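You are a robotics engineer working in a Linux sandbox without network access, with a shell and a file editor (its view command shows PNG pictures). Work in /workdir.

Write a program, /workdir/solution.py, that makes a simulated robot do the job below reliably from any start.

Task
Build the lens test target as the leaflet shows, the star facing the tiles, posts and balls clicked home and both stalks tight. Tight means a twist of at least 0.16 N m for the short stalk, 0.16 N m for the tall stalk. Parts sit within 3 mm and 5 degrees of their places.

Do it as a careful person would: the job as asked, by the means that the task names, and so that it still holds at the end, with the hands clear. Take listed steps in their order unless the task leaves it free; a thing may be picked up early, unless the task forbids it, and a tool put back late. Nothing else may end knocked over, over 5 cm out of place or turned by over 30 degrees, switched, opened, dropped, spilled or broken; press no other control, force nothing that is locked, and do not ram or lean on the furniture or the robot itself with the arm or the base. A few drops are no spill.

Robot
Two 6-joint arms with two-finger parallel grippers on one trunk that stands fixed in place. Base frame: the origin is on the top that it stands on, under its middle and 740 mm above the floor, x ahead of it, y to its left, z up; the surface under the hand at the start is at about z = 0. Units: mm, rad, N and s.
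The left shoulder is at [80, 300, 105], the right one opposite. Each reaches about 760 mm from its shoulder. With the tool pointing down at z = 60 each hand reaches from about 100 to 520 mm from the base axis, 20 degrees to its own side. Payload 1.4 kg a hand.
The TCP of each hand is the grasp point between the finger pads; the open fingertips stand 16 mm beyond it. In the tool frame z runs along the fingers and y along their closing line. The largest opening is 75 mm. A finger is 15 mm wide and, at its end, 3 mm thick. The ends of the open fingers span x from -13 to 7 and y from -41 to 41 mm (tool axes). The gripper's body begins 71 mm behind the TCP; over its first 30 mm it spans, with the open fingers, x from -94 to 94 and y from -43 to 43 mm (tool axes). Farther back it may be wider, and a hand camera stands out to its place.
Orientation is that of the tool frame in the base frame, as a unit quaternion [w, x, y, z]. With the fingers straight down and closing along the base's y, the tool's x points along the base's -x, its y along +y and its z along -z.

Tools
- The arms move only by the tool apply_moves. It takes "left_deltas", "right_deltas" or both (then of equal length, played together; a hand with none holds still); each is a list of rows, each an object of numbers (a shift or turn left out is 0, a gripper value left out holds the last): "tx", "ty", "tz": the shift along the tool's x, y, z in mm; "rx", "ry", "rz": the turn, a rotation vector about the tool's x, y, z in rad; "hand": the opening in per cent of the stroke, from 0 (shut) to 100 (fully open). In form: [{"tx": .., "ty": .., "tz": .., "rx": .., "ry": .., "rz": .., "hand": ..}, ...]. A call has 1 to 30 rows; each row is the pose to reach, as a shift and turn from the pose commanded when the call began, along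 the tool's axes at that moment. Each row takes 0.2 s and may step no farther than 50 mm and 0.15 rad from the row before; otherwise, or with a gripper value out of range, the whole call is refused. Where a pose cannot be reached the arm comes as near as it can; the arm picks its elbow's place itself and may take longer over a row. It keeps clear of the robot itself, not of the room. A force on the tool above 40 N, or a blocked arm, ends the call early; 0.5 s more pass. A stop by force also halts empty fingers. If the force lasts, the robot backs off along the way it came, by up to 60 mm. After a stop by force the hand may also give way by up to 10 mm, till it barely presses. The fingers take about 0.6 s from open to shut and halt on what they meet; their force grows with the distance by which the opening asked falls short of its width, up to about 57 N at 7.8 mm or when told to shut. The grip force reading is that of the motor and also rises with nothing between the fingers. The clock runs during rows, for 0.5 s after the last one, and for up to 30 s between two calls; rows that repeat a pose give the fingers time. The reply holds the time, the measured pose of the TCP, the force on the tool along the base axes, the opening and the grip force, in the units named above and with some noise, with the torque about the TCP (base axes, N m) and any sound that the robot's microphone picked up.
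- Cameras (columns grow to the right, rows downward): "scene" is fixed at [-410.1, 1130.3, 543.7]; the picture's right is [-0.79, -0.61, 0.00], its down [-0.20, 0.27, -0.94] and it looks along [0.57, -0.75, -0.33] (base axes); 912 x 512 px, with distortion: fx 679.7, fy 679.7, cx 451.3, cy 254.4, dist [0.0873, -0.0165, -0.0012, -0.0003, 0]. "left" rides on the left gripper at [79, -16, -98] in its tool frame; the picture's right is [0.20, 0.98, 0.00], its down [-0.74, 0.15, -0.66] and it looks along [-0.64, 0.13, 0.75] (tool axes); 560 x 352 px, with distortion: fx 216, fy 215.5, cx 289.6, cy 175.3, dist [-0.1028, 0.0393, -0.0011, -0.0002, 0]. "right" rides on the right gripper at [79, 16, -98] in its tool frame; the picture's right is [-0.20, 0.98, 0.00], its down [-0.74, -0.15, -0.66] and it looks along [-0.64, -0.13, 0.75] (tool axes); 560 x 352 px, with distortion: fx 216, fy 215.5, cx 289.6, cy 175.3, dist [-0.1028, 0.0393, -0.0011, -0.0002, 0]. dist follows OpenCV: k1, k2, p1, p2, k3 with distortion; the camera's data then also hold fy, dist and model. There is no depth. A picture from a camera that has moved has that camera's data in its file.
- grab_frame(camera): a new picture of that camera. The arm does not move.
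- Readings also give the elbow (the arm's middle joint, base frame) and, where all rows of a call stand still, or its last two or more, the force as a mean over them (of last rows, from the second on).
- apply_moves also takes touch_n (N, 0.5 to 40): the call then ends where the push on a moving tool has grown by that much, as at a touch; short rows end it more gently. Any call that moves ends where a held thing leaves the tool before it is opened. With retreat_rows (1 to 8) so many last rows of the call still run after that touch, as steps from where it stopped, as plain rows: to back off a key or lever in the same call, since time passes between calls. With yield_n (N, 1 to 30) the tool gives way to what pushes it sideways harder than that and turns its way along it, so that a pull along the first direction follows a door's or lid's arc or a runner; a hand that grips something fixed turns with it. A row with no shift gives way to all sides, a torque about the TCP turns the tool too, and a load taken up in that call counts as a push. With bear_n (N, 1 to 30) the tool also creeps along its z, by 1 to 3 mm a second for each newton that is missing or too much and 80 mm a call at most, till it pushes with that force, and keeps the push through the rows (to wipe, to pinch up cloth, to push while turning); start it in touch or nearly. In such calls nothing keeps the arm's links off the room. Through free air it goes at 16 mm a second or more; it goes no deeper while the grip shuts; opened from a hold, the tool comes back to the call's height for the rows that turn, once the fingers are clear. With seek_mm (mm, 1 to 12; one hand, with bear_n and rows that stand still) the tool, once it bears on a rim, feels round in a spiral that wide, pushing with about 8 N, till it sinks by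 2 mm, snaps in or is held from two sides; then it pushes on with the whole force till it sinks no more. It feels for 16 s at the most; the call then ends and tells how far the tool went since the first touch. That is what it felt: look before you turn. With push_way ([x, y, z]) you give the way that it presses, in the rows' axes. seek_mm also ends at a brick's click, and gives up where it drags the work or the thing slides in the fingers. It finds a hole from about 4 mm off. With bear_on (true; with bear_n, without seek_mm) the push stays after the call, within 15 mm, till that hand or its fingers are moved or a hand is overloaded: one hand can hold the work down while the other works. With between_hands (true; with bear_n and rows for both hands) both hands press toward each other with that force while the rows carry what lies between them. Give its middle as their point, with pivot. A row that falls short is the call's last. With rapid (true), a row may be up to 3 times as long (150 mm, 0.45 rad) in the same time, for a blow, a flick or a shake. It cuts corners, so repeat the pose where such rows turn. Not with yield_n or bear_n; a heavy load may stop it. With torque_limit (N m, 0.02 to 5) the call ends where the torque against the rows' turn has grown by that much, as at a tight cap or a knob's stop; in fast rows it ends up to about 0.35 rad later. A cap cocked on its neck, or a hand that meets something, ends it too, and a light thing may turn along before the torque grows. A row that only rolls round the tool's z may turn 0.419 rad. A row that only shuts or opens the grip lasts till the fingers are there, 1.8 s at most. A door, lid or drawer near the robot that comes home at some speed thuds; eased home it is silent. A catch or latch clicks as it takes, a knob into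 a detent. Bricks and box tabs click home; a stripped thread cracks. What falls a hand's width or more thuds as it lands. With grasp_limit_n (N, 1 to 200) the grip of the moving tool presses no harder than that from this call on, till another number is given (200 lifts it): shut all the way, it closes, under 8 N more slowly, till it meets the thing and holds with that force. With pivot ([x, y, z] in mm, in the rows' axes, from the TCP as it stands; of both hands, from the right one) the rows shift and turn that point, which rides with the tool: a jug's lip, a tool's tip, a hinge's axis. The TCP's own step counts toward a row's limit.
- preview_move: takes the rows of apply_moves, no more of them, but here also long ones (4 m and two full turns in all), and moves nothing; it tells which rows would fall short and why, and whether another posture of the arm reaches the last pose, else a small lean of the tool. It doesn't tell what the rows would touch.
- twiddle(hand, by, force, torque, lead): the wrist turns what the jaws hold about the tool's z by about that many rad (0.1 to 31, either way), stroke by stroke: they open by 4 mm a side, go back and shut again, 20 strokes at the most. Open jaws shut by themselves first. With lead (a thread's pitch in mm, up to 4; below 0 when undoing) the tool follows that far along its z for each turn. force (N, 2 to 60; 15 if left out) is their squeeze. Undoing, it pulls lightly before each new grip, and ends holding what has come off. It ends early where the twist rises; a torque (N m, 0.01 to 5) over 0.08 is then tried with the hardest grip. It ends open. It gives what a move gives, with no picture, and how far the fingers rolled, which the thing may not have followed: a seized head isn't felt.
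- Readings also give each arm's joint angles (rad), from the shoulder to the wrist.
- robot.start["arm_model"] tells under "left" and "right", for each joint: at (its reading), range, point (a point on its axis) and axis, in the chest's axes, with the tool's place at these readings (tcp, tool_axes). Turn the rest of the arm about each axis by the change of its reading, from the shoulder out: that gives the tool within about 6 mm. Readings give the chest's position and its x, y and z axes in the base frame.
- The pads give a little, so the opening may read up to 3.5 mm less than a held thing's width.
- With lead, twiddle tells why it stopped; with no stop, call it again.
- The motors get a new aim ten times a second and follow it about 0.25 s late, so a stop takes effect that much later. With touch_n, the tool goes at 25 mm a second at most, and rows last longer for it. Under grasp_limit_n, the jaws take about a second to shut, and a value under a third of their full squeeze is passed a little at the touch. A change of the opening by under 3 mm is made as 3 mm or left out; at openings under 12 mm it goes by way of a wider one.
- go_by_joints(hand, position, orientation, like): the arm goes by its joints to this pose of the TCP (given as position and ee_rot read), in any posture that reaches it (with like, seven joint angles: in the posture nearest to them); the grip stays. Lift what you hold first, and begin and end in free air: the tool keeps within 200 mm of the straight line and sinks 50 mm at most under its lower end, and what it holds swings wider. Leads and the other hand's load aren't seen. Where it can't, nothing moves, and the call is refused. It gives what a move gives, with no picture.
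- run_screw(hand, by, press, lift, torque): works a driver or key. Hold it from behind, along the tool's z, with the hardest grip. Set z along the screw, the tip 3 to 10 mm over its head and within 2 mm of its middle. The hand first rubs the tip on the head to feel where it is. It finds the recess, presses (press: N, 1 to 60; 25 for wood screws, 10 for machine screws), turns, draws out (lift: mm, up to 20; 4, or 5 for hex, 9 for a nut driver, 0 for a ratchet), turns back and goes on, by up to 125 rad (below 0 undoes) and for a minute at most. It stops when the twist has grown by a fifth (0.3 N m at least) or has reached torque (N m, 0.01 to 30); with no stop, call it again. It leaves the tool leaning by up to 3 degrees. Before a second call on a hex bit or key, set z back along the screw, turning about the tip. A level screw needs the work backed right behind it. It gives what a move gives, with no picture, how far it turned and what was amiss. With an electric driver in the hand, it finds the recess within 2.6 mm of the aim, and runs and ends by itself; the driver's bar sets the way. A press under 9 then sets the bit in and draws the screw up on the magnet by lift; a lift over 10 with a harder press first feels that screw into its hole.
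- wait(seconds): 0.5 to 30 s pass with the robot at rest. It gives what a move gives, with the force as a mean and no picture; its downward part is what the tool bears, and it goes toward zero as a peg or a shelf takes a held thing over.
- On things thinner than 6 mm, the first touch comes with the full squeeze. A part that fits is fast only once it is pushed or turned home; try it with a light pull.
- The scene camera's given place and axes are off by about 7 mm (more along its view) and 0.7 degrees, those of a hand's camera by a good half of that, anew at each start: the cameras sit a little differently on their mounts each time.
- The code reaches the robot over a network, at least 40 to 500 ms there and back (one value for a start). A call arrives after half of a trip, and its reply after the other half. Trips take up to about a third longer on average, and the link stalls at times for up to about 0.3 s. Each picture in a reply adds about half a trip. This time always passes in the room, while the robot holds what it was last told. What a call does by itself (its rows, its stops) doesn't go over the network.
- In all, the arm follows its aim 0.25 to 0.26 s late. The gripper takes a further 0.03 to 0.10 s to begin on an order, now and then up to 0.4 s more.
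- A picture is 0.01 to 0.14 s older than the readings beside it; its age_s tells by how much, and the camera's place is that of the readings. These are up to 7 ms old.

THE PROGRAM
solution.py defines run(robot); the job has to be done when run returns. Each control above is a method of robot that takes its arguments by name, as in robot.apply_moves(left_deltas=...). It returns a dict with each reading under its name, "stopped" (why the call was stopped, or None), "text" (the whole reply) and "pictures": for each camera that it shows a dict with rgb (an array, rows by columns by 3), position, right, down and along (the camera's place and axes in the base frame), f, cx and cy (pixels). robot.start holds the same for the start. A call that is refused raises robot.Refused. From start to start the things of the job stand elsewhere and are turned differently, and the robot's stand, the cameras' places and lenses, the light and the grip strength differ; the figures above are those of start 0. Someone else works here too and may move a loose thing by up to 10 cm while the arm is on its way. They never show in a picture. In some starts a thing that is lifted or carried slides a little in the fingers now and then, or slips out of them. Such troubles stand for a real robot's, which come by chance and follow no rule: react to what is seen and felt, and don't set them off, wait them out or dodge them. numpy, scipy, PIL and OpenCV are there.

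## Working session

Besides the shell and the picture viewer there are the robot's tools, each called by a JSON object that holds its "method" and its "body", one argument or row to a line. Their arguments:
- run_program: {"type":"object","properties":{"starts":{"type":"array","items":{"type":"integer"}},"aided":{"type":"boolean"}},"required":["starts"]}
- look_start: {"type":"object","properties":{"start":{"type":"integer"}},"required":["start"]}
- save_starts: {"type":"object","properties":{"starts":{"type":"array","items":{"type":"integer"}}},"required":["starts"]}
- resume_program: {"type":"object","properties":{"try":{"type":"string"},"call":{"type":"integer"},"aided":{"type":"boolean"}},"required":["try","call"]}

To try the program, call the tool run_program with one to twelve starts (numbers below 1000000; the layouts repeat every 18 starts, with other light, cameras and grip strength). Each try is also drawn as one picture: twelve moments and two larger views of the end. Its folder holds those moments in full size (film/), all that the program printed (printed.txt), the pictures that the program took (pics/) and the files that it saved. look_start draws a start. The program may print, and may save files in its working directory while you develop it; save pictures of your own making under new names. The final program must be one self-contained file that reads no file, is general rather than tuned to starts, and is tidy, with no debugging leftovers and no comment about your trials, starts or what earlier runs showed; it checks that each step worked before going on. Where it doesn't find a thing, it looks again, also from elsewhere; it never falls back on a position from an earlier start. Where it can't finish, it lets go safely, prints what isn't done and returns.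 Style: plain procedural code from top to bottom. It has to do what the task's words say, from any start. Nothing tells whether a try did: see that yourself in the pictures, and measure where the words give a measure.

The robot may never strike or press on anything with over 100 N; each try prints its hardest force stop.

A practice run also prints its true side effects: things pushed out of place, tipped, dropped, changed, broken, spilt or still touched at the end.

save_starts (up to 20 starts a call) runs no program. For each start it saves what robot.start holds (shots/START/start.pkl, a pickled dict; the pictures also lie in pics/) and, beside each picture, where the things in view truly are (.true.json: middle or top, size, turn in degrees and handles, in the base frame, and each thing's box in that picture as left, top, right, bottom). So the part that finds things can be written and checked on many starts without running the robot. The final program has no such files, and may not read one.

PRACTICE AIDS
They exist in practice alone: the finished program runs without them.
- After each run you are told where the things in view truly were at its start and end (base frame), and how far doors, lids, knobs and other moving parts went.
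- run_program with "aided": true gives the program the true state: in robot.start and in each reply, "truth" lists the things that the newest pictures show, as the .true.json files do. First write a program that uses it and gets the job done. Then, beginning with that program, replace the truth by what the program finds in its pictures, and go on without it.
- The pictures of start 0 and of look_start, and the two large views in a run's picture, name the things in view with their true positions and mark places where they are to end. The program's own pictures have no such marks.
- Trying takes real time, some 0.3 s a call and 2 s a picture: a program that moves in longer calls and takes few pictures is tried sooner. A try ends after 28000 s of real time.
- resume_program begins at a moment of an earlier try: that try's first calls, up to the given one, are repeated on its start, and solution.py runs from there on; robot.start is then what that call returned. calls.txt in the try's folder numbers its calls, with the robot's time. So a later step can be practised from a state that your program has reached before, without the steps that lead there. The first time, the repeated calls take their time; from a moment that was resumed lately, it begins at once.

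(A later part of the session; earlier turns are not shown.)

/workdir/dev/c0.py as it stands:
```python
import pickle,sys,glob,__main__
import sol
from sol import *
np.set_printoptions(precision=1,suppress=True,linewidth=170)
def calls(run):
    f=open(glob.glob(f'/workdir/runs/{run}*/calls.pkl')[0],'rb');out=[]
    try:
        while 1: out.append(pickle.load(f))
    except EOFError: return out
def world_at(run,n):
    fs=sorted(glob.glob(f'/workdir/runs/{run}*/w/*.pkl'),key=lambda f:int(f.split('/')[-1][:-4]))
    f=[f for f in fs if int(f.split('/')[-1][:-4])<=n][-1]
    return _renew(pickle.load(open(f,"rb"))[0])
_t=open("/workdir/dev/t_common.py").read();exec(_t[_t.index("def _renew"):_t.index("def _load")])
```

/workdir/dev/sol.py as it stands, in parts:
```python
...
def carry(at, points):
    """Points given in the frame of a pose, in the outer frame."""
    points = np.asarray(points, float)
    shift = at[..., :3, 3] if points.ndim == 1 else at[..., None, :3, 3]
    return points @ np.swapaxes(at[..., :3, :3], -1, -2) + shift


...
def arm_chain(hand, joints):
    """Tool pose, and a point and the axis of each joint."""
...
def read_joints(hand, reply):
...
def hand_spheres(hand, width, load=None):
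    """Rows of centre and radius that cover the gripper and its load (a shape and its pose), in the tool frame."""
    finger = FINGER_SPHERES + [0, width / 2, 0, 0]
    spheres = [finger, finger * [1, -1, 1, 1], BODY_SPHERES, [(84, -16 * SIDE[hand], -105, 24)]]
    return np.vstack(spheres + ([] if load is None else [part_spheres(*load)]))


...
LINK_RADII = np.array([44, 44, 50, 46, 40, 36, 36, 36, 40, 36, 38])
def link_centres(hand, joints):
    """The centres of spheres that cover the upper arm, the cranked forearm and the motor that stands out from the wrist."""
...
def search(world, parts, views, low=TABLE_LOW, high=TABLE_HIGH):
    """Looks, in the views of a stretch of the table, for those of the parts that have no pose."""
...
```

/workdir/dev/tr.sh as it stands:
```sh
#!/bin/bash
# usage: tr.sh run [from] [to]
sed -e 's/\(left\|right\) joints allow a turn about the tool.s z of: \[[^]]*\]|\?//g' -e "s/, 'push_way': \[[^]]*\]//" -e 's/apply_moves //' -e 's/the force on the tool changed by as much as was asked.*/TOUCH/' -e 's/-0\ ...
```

{"method": "run_program", "body": {
  "starts": [30,31,32,33,34,35]
}}

```text
start 30: the program ran to its end; ended at 955 s after 538 calls; force stops 0; side effects: none; picture: runs/030_start30/film.png
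truly, at the start (base frame, mm): target base middle [380.0, 30.0, 24.0], turned -90.0 degrees; white tile middle [483.0, 391.0, 17.0], turned 176.0 degrees; grey tile middle [285.0, 307.0, 17.0], turned -24.0 degrees; black tile middle [426.0, 442.0, 17.0], turned -124.0 degrees; teal tile middle [440.0, 293.0, 17.0], turned 110.0 degrees; purple tile middle [471.0, 240.0, 17.0], turned -116.0 degrees; yellow tile middle [219.0, 268.0, 17.0], turned -85.0 degrees; red tile middle [425.0, 370.0, 17.0], turned -111.0 degrees; green tile middle [189.0, 167.0, 15.0], turned 120.0 degrees; blue tile middle [357.0, 426.0, 17.0], turned -171.0 degrees; star chart middle [482.0, -240.0, 59.0], turned -90.0 degrees; orange rail middle [196.0, -23.0, 14.0], turned 79.0 degrees; focus ramp middle [381.0, -392.0, 42.0], turned -152.0 degrees; grooved post middle [420.0, -170.0, 74.0], turned -90.0 degrees; grooved post middle [420.0, -235.0, 74.0], turned -90.0 degrees; short stalk middle [331.0, -293.0, 18.0], turned -74.0 degrees
truly, at the end (base frame, mm): target base middle [380.0, 30.0, 24.0], turned -90.0 degrees; white tile middle [398.0, 76.0, 30.0], turned 180.0 degrees; grey tile middle [398.0, 30.0, 30.0], turned -90.0 degrees; teal tile middle [352.0, 76.0, 30.0], turned 90.0 degrees; purple tile middle [352.0, 30.0, 30.0], turned -90.0 degrees; yellow tile middle [352.0, -16.0, 30.0], turned 0.0 degrees; red tile middle [306.0, 76.0, 30.0], turned 180.0 degrees; green tile middle [306.0, 30.0, 30.0], turned 0.0 degrees; blue tile middle [307.0, -16.0, 30.0], turned -90.0 degrees; star chart middle [460.0, 30.0, 93.0], turned -90.0 degrees; orange rail middle [460.0, 29.0, 152.0], turned 90.0 degrees; focus ramp middle [345.0, -84.0, 55.0], turned -90.0 degrees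; grooved post middle [460.0, 115.0, 94.0], turned -89.0 degrees; grooved post middle [460.0, -55.0, 94.0], turned -90.0 degrees; short stalk middle [312.0, 143.0, 55.0], turned 44.0 degrees; mirror ball middle [258.0, -362.0, 25.0], turned 130.0 degrees
While working on the short stalk: the right arm was held up (it fell short).
While working on the short stalk: the right arm was held up (it fell short).
While working on the short stalk: the right arm was held up (it fell short).
While working on the short stalk: the right arm was held up (it fell short).
While working on the short stalk: the right arm was held up (it fell short).
While working on the short stalk: the right arm was held up (it fell short).
While working on the short stalk: the right arm was held up (it fell short).
While working on the short stalk: the right arm was held up (it fell short).
While working on the short stalk: the right arm was held up (it fell short).
While working on the short stalk: the right arm was held up (it fell short).
Stopped: the short stalk could not be put in.
Not done: short stalk, tall stalk, mirror ball, grey ball.

start 31: the program ran to its end; ended at 1821 s after 824 calls; force stops 0; side effects: none; picture: runs/030_start31/film.png
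truly, at the start (base frame, mm): target base middle [373.0, 16.0, 24.0], turned -90.0 degrees; white tile middle [460.0, 386.0, 17.0], turned 23.0 degrees; grey tile middle [224.0, 314.0, 17.0], turned 49.0 degrees; black tile middle [357.0, 403.0, 17.0], turned -135.0 degrees; teal tile middle [235.0, 225.0, 17.0], turned -58.0 degrees; purple tile middle [388.0, 215.0, 17.0], turned 171.0 degrees; yellow tile middle [245.0, 403.0, 17.0], turned -62.0 degrees; red tile middle [438.0, 447.0, 13.0], turned 0.0 degrees; green tile middle [472.0, 282.0, 17.0], turned 20.0 degrees; blue tile middle [493.0, 328.0, 17.0], turned 6.0 degrees; star chart middle [476.0, -254.0, 59.0], turned -90.0 degrees; orange rail middle [187.0, -23.0, 14.0], turned -72.0 degrees; focus ramp middle [343.0, -345.0, 42.0], turned 32.0 degrees; grooved post middle [413.0, -184.0, 74.0], turned -90.0 degrees; grooved post middle [414.0, -249.0, 74.0], turned -90.0 degrees; short stalk middle [314.0, -193.0, 18.0], turned -57.0 degrees
truly, at the end (base frame, mm): target base middle [373.0, 17.0, 24.0], turned -90.0 degrees; white tile middle [391.0, 62.0, 30.0], turned 0.0 degrees; grey tile middle [391.0, 17.0, 30.0], turned 0.0 degrees; black tile middle [392.0, -29.0, 30.0], turned 90.0 degrees; teal tile middle [345.0, 63.0, 30.0], turned 180.0 degrees; purple tile middle [346.0, 17.0, 30.0], turned -180.0 degrees; yellow tile middle [345.0, -29.0, 30.0], turned 0.0 degrees; red tile middle [299.0, 62.0, 30.0], turned -180.0 degrees; green tile middle [299.0, 16.0, 30.0], turned -90.0 degrees; blue tile middle [299.0, -30.0, 30.0], turned 90.0 degrees; star chart middle [453.0, 17.0, 93.0], turned -90.0 degrees; orange rail middle [453.0, 17.0, 152.0], turned -90.0 degrees; focus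 ramp middle [338.0, -97.0, 55.0], turned -90.0 degrees; grooved post middle [453.0, 102.0, 94.0], turned -89.0 degrees; grooved post middle [453.0, -68.0, 94.0], turned -90.0 degrees; short stalk middle [305.0, 129.0, 55.0], turned -22.0 degrees
The short stalk took a twist of 0.49 N m.
The tall stalk took a twist of 0.32 N m.
The lens test target is built.

start 32: the program ran to its end; ended at 979 s after 582 calls; force stops 0; side effects: none; picture: runs/030_start32/film.png
truly, at the start (base frame, mm): target base middle [380.0, 30.0, 24.0], turned -90.0 degrees; white tile middle [527.0, 349.0, 14.0], turned -166.0 degrees; grey tile middle [287.0, 307.0, 17.0], turned -137.0 degrees; black tile middle [359.0, 233.0, 17.0], turned -103.0 degrees; teal tile middle [199.0, 199.0, 17.0], turned 32.0 degrees; purple tile middle [425.0, 222.0, 17.0], turned 171.0 degrees; yellow tile middle [190.0, 424.0, 16.0], turned -44.0 degrees; red tile middle [475.0, 306.0, 17.0], turned 103.0 degrees; green tile middle [395.0, 283.0, 17.0], turned -165.0 degrees; blue tile middle [399.0, 464.0, 13.0], turned -171.0 degrees; star chart middle [482.0, -240.0, 59.0], turned -90.0 degrees; orange rail middle [151.0, 17.0, 11.0], turned -62.0 degrees; focus ramp middle [342.0, -369.0, 42.0], turned 67.0 degrees; grooved post middle [420.0, -170.0, 74.0], turned -90.0 degrees; grooved post middle [420.0, -235.0, 74.0], turned -90.0 degrees; short stalk middle [345.0, -170.0, 35.0], turned -90.0 degrees
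truly, at the end (base frame, mm): target base middle [380.0, 30.0, 24.0], turned -90.0 degrees; white tile middle [399.0, 76.0, 30.0], turned 90.0 degrees; grey tile middle [399.0, 30.0, 30.0], turned 180.0 degrees; teal tile middle [352.0, 76.0, 30.0], turned -91.0 degrees; red tile middle [306.0, 76.0, 30.0], turned -91.0 degrees; green tile middle [306.0, 30.0, 30.0], turned -180.0 degrees; star chart middle [460.0, 29.0, 93.0], turned -90.0 degrees; orange rail middle [460.0, 31.0, 152.0], turned -90.0 degrees; focus ramp middle [345.0, -84.0, 55.0], turned -90.0 degrees; grooved post middle [460.0, 115.0, 94.0], turned -89.0 degrees; grooved post middle [460.0, -55.0, 94.0], turned -89.0 degrees; short stalk middle [312.0, 143.0, 55.0], turned 39.0 degrees; tall stalk middle [324.0, -265.0, 18.0], turned -45.0 degrees; grey ball middle [79.0, -151.0, 17.0], turned 160.0 degrees; lens cloth middle [287.0, -626.0, 16.0], its own corners [[259.0, -552.0, 1.0], [267.0, -633.0, 1.0], [351.0, -742.0, 1.0], [229.0, -652.0, 1.0]], 24% lying open; orange t-shirt middle [334.0, 704.0, 35.0], its own corners (two of the hem, then the upper outer ends) [[394.0, 728.0, 1.0], [343.0, 681.0, 1.0], [228.0, 715.0, 1.0], [310.0, 743.0, 1.0]], the middle of its top edge [318.0, 725.0, 77.0], 17% lying open
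While working on the rail: the fingers did not get the rail.
While working on the short stalk: the right arm was held up (it fell short).
While working on the short stalk: the right arm was held up (it fell short).
While working on the short stalk: the right arm was held up (it fell short).
While working on the short stalk: the right arm was held up (it fell short).
While working on the short stalk: the right arm was held up (it fell short).
While working on the short stalk: the right arm was held up (it fell short).
While working on the short stalk: the right arm was held up (it fell short).
While working on the short stalk: the right arm was held up (it fell short).
While working on the short stalk: the right arm was held up (it fell short).
Stopped: the short stalk could not be put in.
Not done: short stalk, tall stalk, mirror ball, grey ball.

start 33: the program ran to its end; ended at 1690 s after 873 calls; force stops 0; side effects: none; picture: runs/030_start33/film.png
truly, at the start (base frame, mm): target base middle [380.0, 80.0, 24.0], turned -90.0 degrees; white tile middle [461.0, 505.0, 15.0], turned -39.0 degrees; grey tile middle [241.0, 461.0, 17.0], turned 171.0 degrees; black tile middle [374.0, 265.0, 17.0], turned 31.0 degrees; teal tile middle [410.0, 343.0, 17.0], turned 53.0 degrees; purple tile middle [445.0, 268.0, 17.0], turned -112.0 degrees; yellow tile middle [191.0, 339.0, 16.0], turned -35.0 degrees; red tile middle [282.0, 266.0, 17.0], turned 145.0 degrees; green tile middle [512.0, 330.0, 17.0], turned -49.0 degrees; blue tile middle [481.0, 428.0, 17.0], turned 118.0 degrees; star chart middle [482.0, -190.0, 59.0], turned -90.0 degrees; orange rail middle [162.0, 57.0, 6.0], turned 83.0 degrees; focus ramp middle [314.0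, -349.0, 42.0], turned -20.0 degrees; grooved post middle [420.0, -120.0, 74.0], turned -90.0 degrees; grooved post middle [420.0, -185.0, 74.0], turned -90.0 degrees; short stalk middle [345.0, -120.0, 35.0], turned -90.0 degrees
truly, at the end (base frame, mm): target base middle [380.0, 80.0, 24.0], turned -90.0 degrees; white tile middle [398.0, 126.0, 30.0], turned 180.0 degrees; grey tile middle [399.0, 80.0, 30.0], turned 0.0 degrees; black tile middle [399.0, 33.0, 30.0], turned 0.0 degrees; teal tile middle [352.0, 126.0, 30.0], turned -90.0 degrees; purple tile middle [353.0, 80.0, 30.0], turned 90.0 degrees; yellow tile middle [352.0, 33.0, 30.0], turned 0.0 degrees; red tile middle [307.0, 125.0, 30.0], turned 0.0 degrees; green tile middle [306.0, 79.0, 30.0], turned -90.0 degrees; blue tile middle [306.0, 34.0, 30.0], turned 0.0 degrees; star chart middle [461.0, 79.0, 93.0], turned -90.0 degrees; orange rail middle [461.0, 79.0, 152.0], turned 90.0 degrees; focus ramp middle [345.0, -34.0, 55.0], turned -90.0 degrees; grooved post middle [460.0, 165.0, 94.0], turned -90.0 degrees; grooved post middle [460.0, -5.0, 94.0], turned -90.0 degrees; short stalk middle [312.0, 193.0, 55.0], turned 16.0 degrees
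The short stalk took a twist of 0.34 N m.
The tall stalk took a twist of 0.41 N m.
The lens test target is built.

start 34: the program ran to its end; ended at 1355 s after 681 calls; force stops 3, the hardest at 44 N; side effects: none; picture: runs/030_start34/film.png
truly, at the start (base frame, mm): target base middle [380.0, -70.0, 24.0], turned -90.0 degrees; white tile middle [470.0, 156.0, 17.0], turned -89.0 degrees; grey tile middle [125.0, 182.0, 9.0], turned 172.0 degrees; black tile middle [397.0, 345.0, 17.0], turned 143.0 degrees; purple tile middle [377.0, 146.0, 17.0], turned 56.0 degrees; yellow tile middle [257.0, 251.0, 17.0], turned -24.0 degrees; red tile middle [182.0, 116.0, 13.0], turned -76.0 degrees; green tile middle [526.0, 180.0, 14.0], turned -65.0 degrees; blue tile middle [496.0, 309.0, 17.0], turned -109.0 degrees; star chart middle [482.0, -340.0, 59.0], turned -90.0 degrees; orange rail middle [250.0, -79.0, 14.0], turned 86.0 degrees; focus ramp middle [336.0, -322.0, 42.0], turned -70.0 degrees; grooved post middle [420.0, -270.0, 74.0], turned -90.0 degrees; grooved post middle [420.0, -335.0, 74.0], turned -90.0 degrees; short stalk middle [413.0, -527.0, 10.0], turned 143.0 degrees; mirror ball middle [226.0, -211.0, 25.0], turned -5.0 degrees
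truly, at the end (base frame, mm): target base middle [380.0, -70.0, 24.0], turned -90.0 degrees; white tile middle [398.0, -23.0, 30.0], turned -90.0 degrees; grey tile middle [398.0, -70.0, 30.0], turned -180.0 degrees; black tile middle [398.0, -115.0, 30.0], turned 90.0 degrees; teal tile middle [352.0, -24.0, 30.0], turned -180.0 degrees; purple tile middle [352.0, -69.0, 30.0], turned 0.0 degrees; red tile middle [306.0, -24.0, 30.0], turned 0.0 degrees; green tile middle [306.0, -70.0, 30.0], turned -90.0 degrees; blue tile middle [306.0, -116.0, 30.0], turned -179.0 degrees; star chart middle [460.0, -70.0, 93.0], turned -90.0 degrees; orange rail middle [460.0, -70.0, 152.0], turned 90.0 degrees; focus ramp middle [345.0, -184.0, 55.0], turned -90.0 degrees; grooved post middle [460.0, 15.0, 94.0], turned -90.0 degrees; grooved post middle [460.0, -155.0, 94.0], turned -89.0 degrees; short stalk middle [312.0, 43.0, 55.0], turned -153.0 degrees; mirror ball middle [226.0, -211.0, 25.0], turned -5.0 degrees
The short stalk took a twist of 0.38 N m.
While working on the tall stalk: no hand gets at the tall stalk.
While working on the tall stalk: no hand gets at the tall stalk.
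While working on the tall stalk: no hand gets at the tall stalk.
While working on the tall stalk: no hand gets at the tall stalk.
While working on the tall stalk: no hand gets at the tall stalk.
While working on the tall stalk: no hand gets at the tall stalk.
While working on the tall stalk: no hand gets at the tall stalk.
While working on the tall stalk: no hand gets at the tall stalk.
While working on the tall stalk: no hand gets at the tall stalk.
While working on the tall stalk: no hand gets at the tall stalk.
Stopped: the tall stalk could not be put in.
Not done: tall stalk, mirror ball, grey ball.

start 35: the program ran to its end; ended at 3714 s after 1999 calls; force stops 0; side effects: none; picture: runs/030_start35/film.png
truly, at the start (base frame, mm): target base middle [380.0, 80.0, 24.0], turned -90.0 degrees; white tile middle [494.0, 344.0, 17.0], turned 63.0 degrees; grey tile middle [239.0, 337.0, 17.0], turned -129.0 degrees; black tile middle [408.0, 375.0, 17.0], turned -140.0 degrees; teal tile middle [303.0, 266.0, 17.0], turned -169.0 degrees; purple tile middle [406.0, 280.0, 17.0], turned 10.0 degrees; yellow tile middle [306.0, 463.0, 17.0], turned -83.0 degrees; red tile middle [485.0, 436.0, 17.0], turned -166.0 degrees; green tile middle [456.0, 487.0, 17.0], turned -44.0 degrees; blue tile middle [401.0, 472.0, 17.0], turned -85.0 degrees; star chart middle [482.0, -190.0, 59.0], turned -90.0 degrees; orange rail middle [171.0, 145.0, 12.0], turned -129.0 degrees; focus ramp middle [341.0, -362.0, 40.0], turned 37.0 degrees; grooved post middle [420.0, -120.0, 74.0], turned -90.0 degrees; grooved post middle [420.0, -185.0, 74.0], turned -90.0 degrees; short stalk middle [323.0, -272.0, 18.0], turned -47.0 degrees
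truly, at the end (base frame, mm): target base middle [399.0, 120.0, 24.0], turned -62.0 degrees; white tile middle [393.0, 169.0, 30.0], turned 30.0 degrees; grey tile middle [415.0, 128.0, 30.0], turned 118.0 degrees; black tile middle [437.0, 88.0, 30.0], turned -152.0 degrees; teal tile middle [353.0, 147.0, 30.0], turned -152.0 degrees; purple tile middle [375.0, 107.0, 30.0], turned 118.0 degrees; yellow tile middle [397.0, 67.0, 30.0], turned -152.0 degrees; red tile middle [313.0, 125.0, 30.0], turned 118.0 degrees; green tile middle [335.0, 85.0, 30.0], turned -152.0 degrees; blue tile middle [356.0, 44.0, 30.0], turned -62.0 degrees; orange rail middle [469.0, 158.0, 152.0], turned 118.0 degrees; focus ramp middle [422.0, 3.0, 55.0], turned -62.0 degrees; grooved post middle [430.0, 233.0, 94.0], turned -62.0 degrees; short stalk middle [286.0, 187.0, 55.0], turned 24.0 degrees; mirror ball middle [313.0, 192.0, 51.0], turned 118.0 degrees; tall stalk middle [409.0, 163.0, 45.0], turned 43.0 degrees
While working on the white tile: the white tile is not where it was.
While working on the rail: the rail is not where it was.
While working on the rail: the fingers did not get the rail.
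The short stalk took a twist of 0.35 N m.
While working on the tall stalk: the tall stalk does not go in.
While working on the tall stalk: the right arm was held up (it fell short).
While working on the tall stalk: row 1 steps farther than a row can; nothing moved.
While working on the tall stalk: the left arm was held up (it fell short).
While working on the tall stalk: the fingers did not get the tall stalk.
The tall stalk took a twist of 0.38 N m.
While working on the mirror ball: the mirror ball does not sit in its place.
While working on the mirror ball: the mirror ball is nowhere to be seen.
While working on the mirror ball: the mirror ball is nowhere to be seen.
While working on the mirror ball: the mirror ball is nowhere to be seen.
While working on the mirror ball: the mirror ball is nowhere to be seen.
While working on the mirror ball: the mirror ball is nowhere to be seen.
While working on the mirror ball: the mirror ball is nowhere to be seen.
While working on the mirror ball: the mirror ball is nowhere to be seen.
While working on the mirror ball: the mirror ball is nowhere to be seen.
While working on the mirror ball: the mirror ball is nowhere to be seen.
Stopped: the mirror ball could not be put in.
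Not done: mirror ball, grey ball.
```

```bash
cd /workdir/dev; grep -n "saved short stalk" ../runs/030_start30/trace.txt | head -3; awk '/saved short stalk/{c++} c>=1 && c<=3' ../runs/030_start30/trace.txt | grep -v "settle\|creep\|stroke" | cut -c1-260 | tail -22; tail -60 ../runs/030_start30/replies.txt | cut -c1-250 | head -44
```

```text
403:449 == saved short stalk
447:525 == saved short stalk
451:526 == saved short stalk
477 in hand 0.71 136 [-0.2 -0.4 0.5 0.5 0.6 -0.0] free 0.71 [-0.2 -0.4 0.5 0.5 0.7 -0.1] <v133>
477 witness <v134>
482 over [-0.1 0.1 4.1 -0.4 0.2 -0.0] F [-0.8 -0.7 5.3] -> 4.88
482 range [0.0 -175.0]
512    > apply_moves {'torque_limit': 0.18} F [1.8 -2.3 -0.1] w 11.80 left joints allow a turn about the tool's z of: [1.222, -3.142]
516    > apply_moves {'torque_limit': 0.18} F [4.8 -2.4 2.3] w 11.80 left joints allow a turn about the tool's z of: [3.142, -1.047]|stopped in row 10 (left hand): the torque grew by the amount asked; the commanded pose is now the measured one
520    > apply_moves {'torque_limit': 0.18} F [3.5 -0.6 2.2] w 11.80 left joints allow a turn about the tool's z of: [4.014, -0.175]|stopped in row 4 (left hand): the torque grew by the amount asked; the commanded pose is now the measured one
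524 base 0.66 266 [-0.1 0.0 0.1 0.1 0.0 -0.2] <v135>
524 base 0.66 434 [0.6 -0.4 -0.1 -0.0 0.1 -0.3] <v136>
524 seated short stalk 0.71 193 free 0.71 <v137>
524 miss short stalk [-0.0 0.1 0.1 0.0 0.0 0.0]
524 approach left 0.06 [0.0 0.0 -1.0]
525    > apply_moves {} F [-0.6 -7.5 -4.1] w 13.00 right hand out of reach, approached as far as the arm can: row 3 (row 3: the arm would meet the other arm; short by 19.0 mm and 0.052 rad)|right joints allow a turn about the tool's z of: [1.745, 0.0]
525 TROUBLE short stalk the right arm was held up (it fell short)
525 == saved short stalk
525 approach left 0.06 [0.0 0.0 -1.0]
526    > apply_moves {} F [-0.1 -4.6 -3.5] w 13.00 right hand out of reach, approached as far as the arm can: row 1 (row 1: the arm would meet the other arm; short by 16.0 mm and 0.017 rad)|right joints allow a turn about the tool's z of: [1.745, 0.0]
526 TROUBLE short stalk the right arm was held up (it fell short)
526 == saved short stalk
526 approach left 0.05 [0.0 0.0 -1.0]
527    > apply_moves {} F [0.0 -4.1 -2.2] w 13.00 right hand out of reach, approached as far as the arm can: row 1 (row 1: the arm would meet the other arm; short by 16.0 mm and 0.017 rad)|right joints allow a turn about the tool's z of: [1.745, 0.0]
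527 TROUBLE short stalk the right arm was held up (it fell short)
left_force: [1.4, 1.0, 0.9]
left_moment: [0.02, 0.02, 0.12]
left_width: 19.8
left_grip_force: 0.1
left_joint angles: [-1.101, -0.567, 0.0, 1.991, 1.213, 1.574, 0.108]
left_elbow: [4.8, 191.0, 328.0]
left hand out of reach, approached as far as the arm can: row 12 (row 12: the arm would meet the other arm; short by 7.0 mm and 0.017 rad)
right_position: [218.0, 119.5, 212.3]
right_ee_rot: [0.418, -0.419, 0.805, -0.043]
right_force: [0.4, -0.8, 0.1]
right_moment: [0.01, 0.02, 0.05]
right_width: 13.0
right_grip_force: 0.1
right_joint angles: [1.44, 0.415, 0.0, 1.133, 1.068, 2.3, 0.276]
right_elbow: [77.1, -173.8, 347.3]
left joints allow a turn about the tool's z of: [2.443, 0.0]
chest position: [-0.1, -0.1, 105.1]
chest axes: [[1.0, 0.0, 0.0], [0.0, 1.0, 0.0], [0.0, 0.0, 1.0]]
#537 apply_moves {} (1.5s real)
clock: 951.4
left_position: [149.4, 467.2, 191.0]
left_ee_rot: [0.218, -0.551, 0.796, 0.12]
left_force: [-0.8, -0.8, 0.2]
left_moment: [0.03, 0.04, 0.05]
left_width: 19.8
left_grip_force: 0.1
left_joint angles: [-1.101, -0.567, 0.0, 1.991, 1.213, 1.574, 0.108]
left_elbow: [5.0, 192.1, 328.0]
right_position: [394.1, -262.1, 232.3]
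right_ee_rot: [0.298, -0.01, 0.944, -0.14]
right_force: [4.7, 1.8, 3.5]
right_moment: [-0.01, -0.03, -0.07]
right_width: 13.0
right_grip_force: 0.0
right_joint angles: [0.3, -0.028, 0.0, 1.508, 1.126, 1.998, 0.161]
right_elbow: [72.0, -296.0, 369.0]
right joints allow a turn about the tool's z of: [1.92, -2.269]
chest position: [-0.1, -0.1, 105.1]
chest axes: [[1.0, 0.0, 0.0], [0.0, 1.0, 0.0], [0.0, 0.0, 1.0]]
#538 apply_moves {} (1.2s real)
clock: 954.4
left_position: [149.4, 467.2, 191.0]
left_ee_rot: [0.218, -0.551, 0.796, 0.12]
left_force: [0.2, -0.9, 0.3]
```

```bash
cd /workdir/dev; export OMP_NUM_THREADS=1; cat > mm.py <<'E'
from c0 import *
import re
def parts(hand,r):
    j=read_joints(hand,r);tool=arm_chain(hand,j)[0]
    h=hand_spheres(hand,r[hand+'_width'])
    return np.vstack([np.c_[carry(tool,h[:,:3]),h[:,3]],np.c_[link_centres(hand,j),LINK_RADII]]),len(h),h
for d in sorted(glob.glob('/workdir/runs/0[2-9]*')):
    run=d.split('/')[-1]
    if len(sys.argv)>1 and not any(a in run for a in sys.argv[1:]): continue
    try: C=calls(run)
    except Exception: continue
    last=None
    for n,k,kw,r in C:
        m=re.search(r'(left|right) hand out of reach.*?\((.*?)\)',r.get('text',''))
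        if m and 'meet' in m[2]:
            a,na,ha=parts('left',r);b,nb,hb=parts('right',r)
            D=cdist(a[:,:3],b[:,:3])-a[:,3:]-b[:,3];i,j=np.unravel_index(D.argmin(),D.shape)
            s='%s gap %.0f L%s R%s'%(m[1],D.min(),ha[i].round() if i<na else 'link%d'%(i-na),hb[j].round() if j<nb else 'link%d'%(j-nb))
            if last!=n-1: print(run,n,m[2][-60:],s)
            last=n
E
python3 mm.py
```

```text
026_start18 135 arm would meet the robot's body; short by 5.0 mm and 0.0 rad left gap 271 Llink2 Rlink3
026_start19 493 he arm would meet the other arm; short by 4.0 mm and 0.0 rad left gap 6 Llink10 R[-85.  18. -75.  11.]
026_start19 559  arm would meet the other arm; short by 4.0 mm and 0.017 rad left gap 7 Llink10 R[-85.  18. -75.  11.]
026_start19 579  arm would meet the other arm; short by 5.0 mm and 0.017 rad left gap 8 Llink10 R[-85.  18. -75.  11.]
026_start19 751  arm would meet the other arm; short by 7.0 mm and 0.035 rad right gap 14 Llink10 R[-85.  36. -75.  11.]
028_start28 648 m would meet the robot's body; short by 5.0 mm and 0.035 rad right gap 240 Llink2 Rlink10
028_start28 650  would meet the robot's body; short by 10.0 mm and 0.017 rad right gap 240 Llink2 Rlink10
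028_start28 664  would meet the robot's body; short by 10.0 mm and 0.035 rad right gap 241 Llink2 Rlink10
030_start30 525 arm would meet the other arm; short by 19.0 mm and 0.052 rad right gap 37 Llink4 Rlink10
030_start30 536  arm would meet the other arm; short by 7.0 mm and 0.017 rad left gap 39 Llink3 Rlink10
030_start32 398 m would meet the robot's body; short by 8.0 mm and 0.017 rad left gap 207 Llink10 Rlink2
030_start32 570 arm would meet the other arm; short by 34.0 mm and 0.052 rad right gap 32 Llink2 Rlink10
030_start32 580 arm would meet the other arm; short by 29.0 mm and 0.052 rad left gap 29 Llink2 Rlink10
030_start34 109 arm would meet the robot's body; short by 6.0 mm and 0.0 rad right gap 20 Llink0 Rlink10
030_start35 405 arm would meet the robot's body; short by 8.0 mm and 0.0 rad left gap 317 L[-85.  36. -75.  11.] Rlink2
030_start35 765 arm would meet the other arm; short by 25.0 mm and 0.052 rad right gap 33 L[ -44.    0. -110.   36.] R[-7.  9. 14.  1.]
```

```bash
cd /workdir/dev; grep -n "TROUB\|stopped in\|BASE MOVED\|saved" ../runs/030_start34/trace.txt | grep -v "torque grew\|push on" | cut -c1-250 | tail -32 | head -22; echo; grep -n "TROUB\|BASE MOVED\|saved\|JAM\|out of reach" ../runs/030_start35/trace.txt | cut -c1-250 | tail -60 | head -45
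```

```text
188:230 == saved green tile
208:250 == saved red tile
228:271 == saved right post
249:295 == saved left post
271:322 == saved star chart
322:375 == saved rail
349:401 == saved ramp
363:417    > apply_moves {} F [-2.8 -1.6 13.8] w 35.80 right joints allow a turn about the tool's z of: [1.745, -1.047]|stops so far: 1, the hardest at 44 N|stopped in row 2 (right hand): the force on the tool passed its limit at 44 N (the readings a
367:419    > apply_moves {} F [-3.0 -0.3 15.0] w 35.80 right joints allow a turn about the tool's z of: [1.745, -1.047]|stops so far: 2, the hardest at 44 N|stopped in row 2 (right hand): the force on the tool passed its limit at 42 N (the readings a
383:427    > apply_moves {} F [-3.7 -2.6 14.9] w 35.80 right joints allow a turn about the tool's z of: [1.745, -1.047]|stops so far: 3, the hardest at 44 N|stopped in row 4 (right hand): the force on the tool passed its limit at 43 N (the readings a
415:443 == saved short stalk
543:539 == saved tall stalk
724:676 TROUBLE tall stalk no hand gets at the tall stalk
725:676 == saved tall stalk
727:676 TROUBLE tall stalk no hand gets at the tall stalk
728:676 == saved tall stalk
730:676 TROUBLE tall stalk no hand gets at the tall stalk
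731:676 == saved tall stalk
733:676 TROUBLE tall stalk no hand gets at the tall stalk
734:676 == saved tall stalk
736:676 TROUBLE tall stalk no hand gets at the tall stalk
737:676 == saved tall stalk

110:155 == saved yellow tile
130:175 == saved purple tile
151:195 == saved teal tile
171:214 == saved blue tile
191:234 == saved green tile
212:254 == saved red tile
234:275 == saved right post
257:303 == saved left post
282:332 == saved star chart
328:381 == saved rail
331:385 TROUBLE rail the rail is not where it was
332:385 == saved rail
340:405    > apply_moves {'touch_n': 12} F [2.0 2.0 1.2] w 36.00 left hand out of reach, approached as far as the arm can: row 2 (row 2: the arm would meet the robot's body; short by 8.0 mm and 0.0 rad)|left joints allow a turn about the tool's z of:
342:406    > apply_moves {} F [2.2 0.6 1.1] w 36.00 left hand out of reach, approached as far as the arm can: row 1 (row 1: the arm would meet the robot's body; short by 7.0 mm and 0.0 rad)|left joints allow a turn about the tool's z of: [0.0, -0.349
344:407    > apply_moves {} F [2.0 0.9 0.6] w 36.00 left hand out of reach, approached as far as the arm can: row 1 (row 1: the arm would meet the robot's body; short by 8.0 mm and 0.0 rad)|left joints allow a turn about the tool's z of: [0.0, -0.349
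346:408    > apply_moves {} F [0.8 1.1 0.9] w 36.00 left hand out of reach, approached as far as the arm can: row 1 (row 1: the arm would meet the robot's body; short by 8.0 mm and 0.0 rad)|left joints allow a turn about the tool's z of: [0.0, -0.349
348:409    > apply_moves {} F [2.2 0.3 1.2] w 36.00 left hand out of reach, approached as far as the arm can: row 1 (row 1: the arm would meet the robot's body; short by 7.0 mm and 0.0 rad)|left joints allow a turn about the tool's z of: [0.0, -0.349
350:410    > apply_moves {} F [1.5 0.4 1.2] w 36.00 left hand out of reach, approached as far as the arm can: row 1 (row 1: the arm would meet the robot's body; short by 8.0 mm and 0.0 rad)|left joints allow a turn about the tool's z of: [0.0, -0.349
351:413 TROUBLE rail the fingers did not get the rail
352:413 == saved rail
381:449 == saved ramp
392:465 == saved ramp
421:494 == saved short stalk
470:587 == saved tall stalk
483:604 == saved tall stalk
635:745 TROUBLE tall stalk the tall stalk does not go in
636:745 == saved tall stalk
641:754 == saved tall stalk
649:765    > apply_moves {} F [0.5 0.7 1.4] w 12.50 right hand out of reach, approached as far as the arm can: row 10 (row 10: the arm would meet the other arm; short by 25.0 mm and 0.052 rad)|right joints allow a turn about the tool's z of: [0.524, 
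650:765 TROUBLE tall stalk the right arm was held up (it fell short)
651:765 == saved tall stalk
656:774 == saved tall stalk
686:804 TROUBLE tall stalk row 1 steps farther than a row can; nothing moved
687:804 == saved tall stalk
691:807 TROUBLE tall stalk the left arm was held up (it fell short)
692:807 == saved tall stalk
704:814 == saved tall stalk
943:995 TROUBLE tall stalk the fingers did not get the tall stalk
944:995 == saved tall stalk
974:1015 == saved mirror ball
1040:1062 TROUBLE mirror ball the mirror ball does not sit in its place
1041:1062 == saved mirror ball
1111:1168 TROUBLE mirror ball the mirror ball is nowhere to be seen
1112:1168 == saved mirror ball
1177:1266 TROUBLE mirror ball the mirror ball is nowhere to be seen
```

```bash
cd /workdir/dev; W=200 ./tr.sh 030_start35 587 830 | grep -v "settle\|creep\|  base \|witness\|stroke" | awk '{ if ($1>640 && $1<735) next; print}' | head -90
```

```text
587 == saved tall stalk
587 PLAN tall stalk left 4.95 spot [-3.0 5.1 34.5] [0.3 -0.6 -0.8]
587 get clear 3
590 spot tall stalk 0.44 0.79 [0.7 0.9 -0.9 0.6 0.5 0] <v129>
592    > {'touch_n': 12} F [-5.3 6.9 -0.8] w 29.00 
596 in hand 0.54 67 [0.5 0 1.3 0.2 -0.4 0] free 0.63 [-1.0 2.0 2.2 1.7 0.7 0] <v130>
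599 in hand 0.53 66 [-0.3 0.9 0.6 0.3 0.2 0] free 0.57 [-0.8 2.0 0.9 1.3 0.6 0] <v131>
601 over [0.0 0.8 0 0.1 -0.1 0] F [1.3 4.4 5.9] -> 0.76
604 == saved tall stalk
604 PLAN tall stalk left 0.39 direct [0.5 0.9 71.9] [0.0 0 -1.0]
604 get clear 1
607 spot tall stalk 0.33 0.73 [-0.6 0.4 -0.4 0.2 -0.2 0] <v132>
609    > {'touch_n': 12} F [-0.5 1.2 2.0] w 28.80 
612 in hand 0.65 99 [0.1 0 0 0.1 0.1 0] free 0.67 [0.5 -0.1 -1.1 0.1 0.5 0] <v133>
617 base 0.66 341 [0.2 0.4 -0.5 0 -0.2 0.1] <v134>
617 base 0.68 216 [1.4 -1.8 -0.1 -0.1 0 -0.2] <v135>
617 in hand 0.67 184 [-0.2 0.5 0.6 0 -0.2 0] free 0.67 [-0.2 0.5 0.6 0 -0.2 0] <v136>
622 over [0 -0.6 6.9 -0.3 -0.5 -0.2] F [4.0 -0.5 9.1] -> 8.53
625 base 0.62 361 [-0.4 0.2 0.3 -0.1 -0.1 0] <v138>
625 base 0.69 209 [1.2 -1.6 -0.1 -0.1 0 -0.1] <v139>
625 in hand 0.68 182 [-0.1 0.5 0.8 -0.1 -0.1 0] free 0.69 [0 0.5 0.8 0.1 -0.4 0] <v140>
630 over [0.5 0.1 6.4 0 -0.3 -0.1] F [2.1 -0.7 10.1] -> 8.29
633 base 0.65 338 [-0.3 0.3 0 -0.2 -0.1 0.1] <v142>
633 base 0.72 201 [1.0 -1.5 -0.2 -0.1 0 0] <v143>
633 in hand 0.66 186 [-0.2 0.6 0.4 0.3 -0.1 0] free 0.67 [-0.2 0.6 0.4 0.3 -0.1 0] <v144>
638 over [0.5 0.7 6.7 0.1 -0.2 -0.3] F [3.1 -1.4 9.5] -> 8.43
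736 over [-0.6 0.9 8.0 0 -0.1 -0.1] F [3.2 -1.8 16.3] -> 11.22
739 base 0.65 360 [-0.2 0.4 -0.2 -0.1 -0.1 0.1] <v194>
739 base 0.68 240 [-0.1 -0.6 0.5 -0.1 0 0] <v195>
739 in hand 0.67 181 [0.5 -0.9 0.6 -1.1 -0.7 0] free 0.67 [0.5 -0.9 0.7 -1.1 -0.7 0] <v196>
744 over [0.2 0.4 9.1 -0.2 -0.5 0.2] F [4.0 -3.6 13.0] -> 11.60
745 TROUBLE tall stalk the tall stalk does not go in
745 == saved tall stalk
749 in hand 0.63 98 [1.1 1.0 0.1 0.7 -0.9 0] free 0.64 [1.2 1.1 0 0.8 -1.0 0] <v198>
751 over [-0.6 1.1 -0.8 0 0 -0.1] F [4.6 -1.6 7.5] -> 1.08
754 == saved tall stalk
754 PLAN tall stalk left 0.96 direct [1.0 0 56.9] [0.0 0 -1.0]
754 get clear 1
757 spot tall stalk 0.41 0.74 [0.7 0 -0.2 -0.2 -0.1 0] <v199>
759    > {'touch_n': 12} F [0.8 -0.6 1.2] w 28.60 
762 in hand 0.50 92 [0.3 0.5 0.2 0.5 0.1 0] free 0.51 [0.6 1.0 -0.6 1.6 -0.5 0] <v200>
765    > {} F [0.5 0.7 1.4] w 12.50 right hand out of reach, approached as far as the arm can: row 10 (row 10: the arm would meet the other arm; short by 25.0 mm and 052 rad)|
765 TROUBLE tall stalk the right arm was held up (it fell short)
765 == saved tall stalk
769 in hand 0.51 94 [0.2 0.1 -0.4 0.8 -0.1 0] free 0.52 [0.1 0.1 0 1.1 -0.4 0] <v201>
771 over [0.1 0.2 -0.3 0.3 -0.1 -0.2] F [1.2 -0.7 3.4] -> 0.10
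774 == saved tall stalk
774 PLAN tall stalk left 0.61 direct [0.9 -0.5 56.9] [0 0 -1.0]
774 get clear 2
778 spot tall stalk 0.47 0.76 [0.1 0.2 -0.6 0 -0.1 0] <v202>
781    > {'touch_n': 12} F [-0.5 0.9 1.5] w 28.60 
785 in hand 0.62 88 [0.1 -0.3 0.2 -0.1 -0.2 0] free 0.61 [0.1 -0.4 0.1 -0.1 -0.3 0] <v203>
790 base 0.66 451 [0.0 -0.4 0.5 -0.2 -0.2 0.1] <v204>
790 base 0.74 345 [0.0 -0.4 0.8 -0.1 0 0.1] <v205>
790 in hand 0.62 158 [-0.5 0.3 1.0 -0.6 0.1 0] free 0.62 [-0.4 0.3 1.1 -0.6 0.1 0] <v206>
795 over [1.4 0.6 8.6 0.4 -0.7 0.2] F [3.7 -2.9 14.9] -> 11.71
798 base 0.67 510 [0.8 1.5 0.3 -0.1 0 0.4] <v208>
798 base 0.72 330 [0.1 -0.6 0.9 -0.2 0 0] <v209>
798 in hand 0.57 160 [-0.6 0.3 1.0 -0.6 0.2 0] free 0.57 [-0.6 0.3 1.0 -0.6 0.1 0] <v210>
803 over [-0.2 -0.8 4.0 -0.3 0.1 0] F [5.3 -2.9 5.2] -> 4.78
803 range [-175.0 -240.0]
804    > {} F [-9.7 -3.9 -0.5] w 11.80 stops so far: 1|stopped in row 18 (left hand): the arm was blocked (hand on something outside); the commanded pose is now the measured one
804 TROUBLE tall stalk row 1 steps farther than a row can; nothing moved
804 == saved tall stalk
805    > {} F [2.6 -0.7 -1.0] w 12.50 stops so far: 1
806    > {} F [0.9 -1.2 3.7] w 12.50 stops so far: 1
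807    > {} F [2.1 -1.6 0.5] w 11.80 stops so far: 1
807 TROUBLE tall stalk the left arm was held up (it fell short)
807 == saved tall stalk
808    > {} F [2.9 0.8 0.7] w 11.80 stops so far: 1
809 in hand 0.28 91 [-0.7 -0.7 0.1 -0.1 0.8 0] free 0.65 [4.8 -0.2 2.2 -0.1 -7.9 0] <v212>
809 SLID
810    > {} F [-2.2 0.2 0.3] w 11.80 stops so far: 1
811    > {} F [4.2 1.3 14.9] w 11.80 stops so far: 1
811 over [1.9 0.1 1.1 0 -0.7 0] F [4.2 1.3 14.9] -> 2.56
812    > {} F [-2.6 -1.2 -1.8] w 11.80 stops so far: 1
813    > {} F [-2.7 -1.5 -1.2] w 19.70 stops so far: 1
814    > {} F [-1.2 1.1 -2.3] w 19.70 stops so far: 1
814 == saved tall stalk
814 PLAN tall stalk left 0.40 direct [-0.5 -0.9 71.9] [0.0 0 -1.0]
814 get clear 2
815    > {} F [-0.3 1.1 -2.3] w 19.70 stops so far: 1
816    > {} F [2.1 2.0 2.5] w 28.80 stops so far: 1
817 spot tall stalk 0.43 0.73 [2.0 0.5 0 0.2 -0.1 0] <v213>
818    > {} F [-2.0 0.6 2.3] w 28.80 stops so far: 1
819    > {'touch_n': 12} F [-1.1 0.9 1.1] w 28.80 stops so far: 1
820    > {} F [-0.3 -1.6 -0.7] w 28.80 stops so far: 1
821    > {} F [-1.5 -1.5 -0.7] w 11.80 stops so far: 1
822    > {} F [-0.3 -0.3 -3.1] w 11.80 stops so far: 1
823 in hand 0.67 100 [-0.1 0.1 0.2 -0.1 0.2 0] free 0.67 [-0.2 0 0.5 0 0.2 0] <v214>
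```

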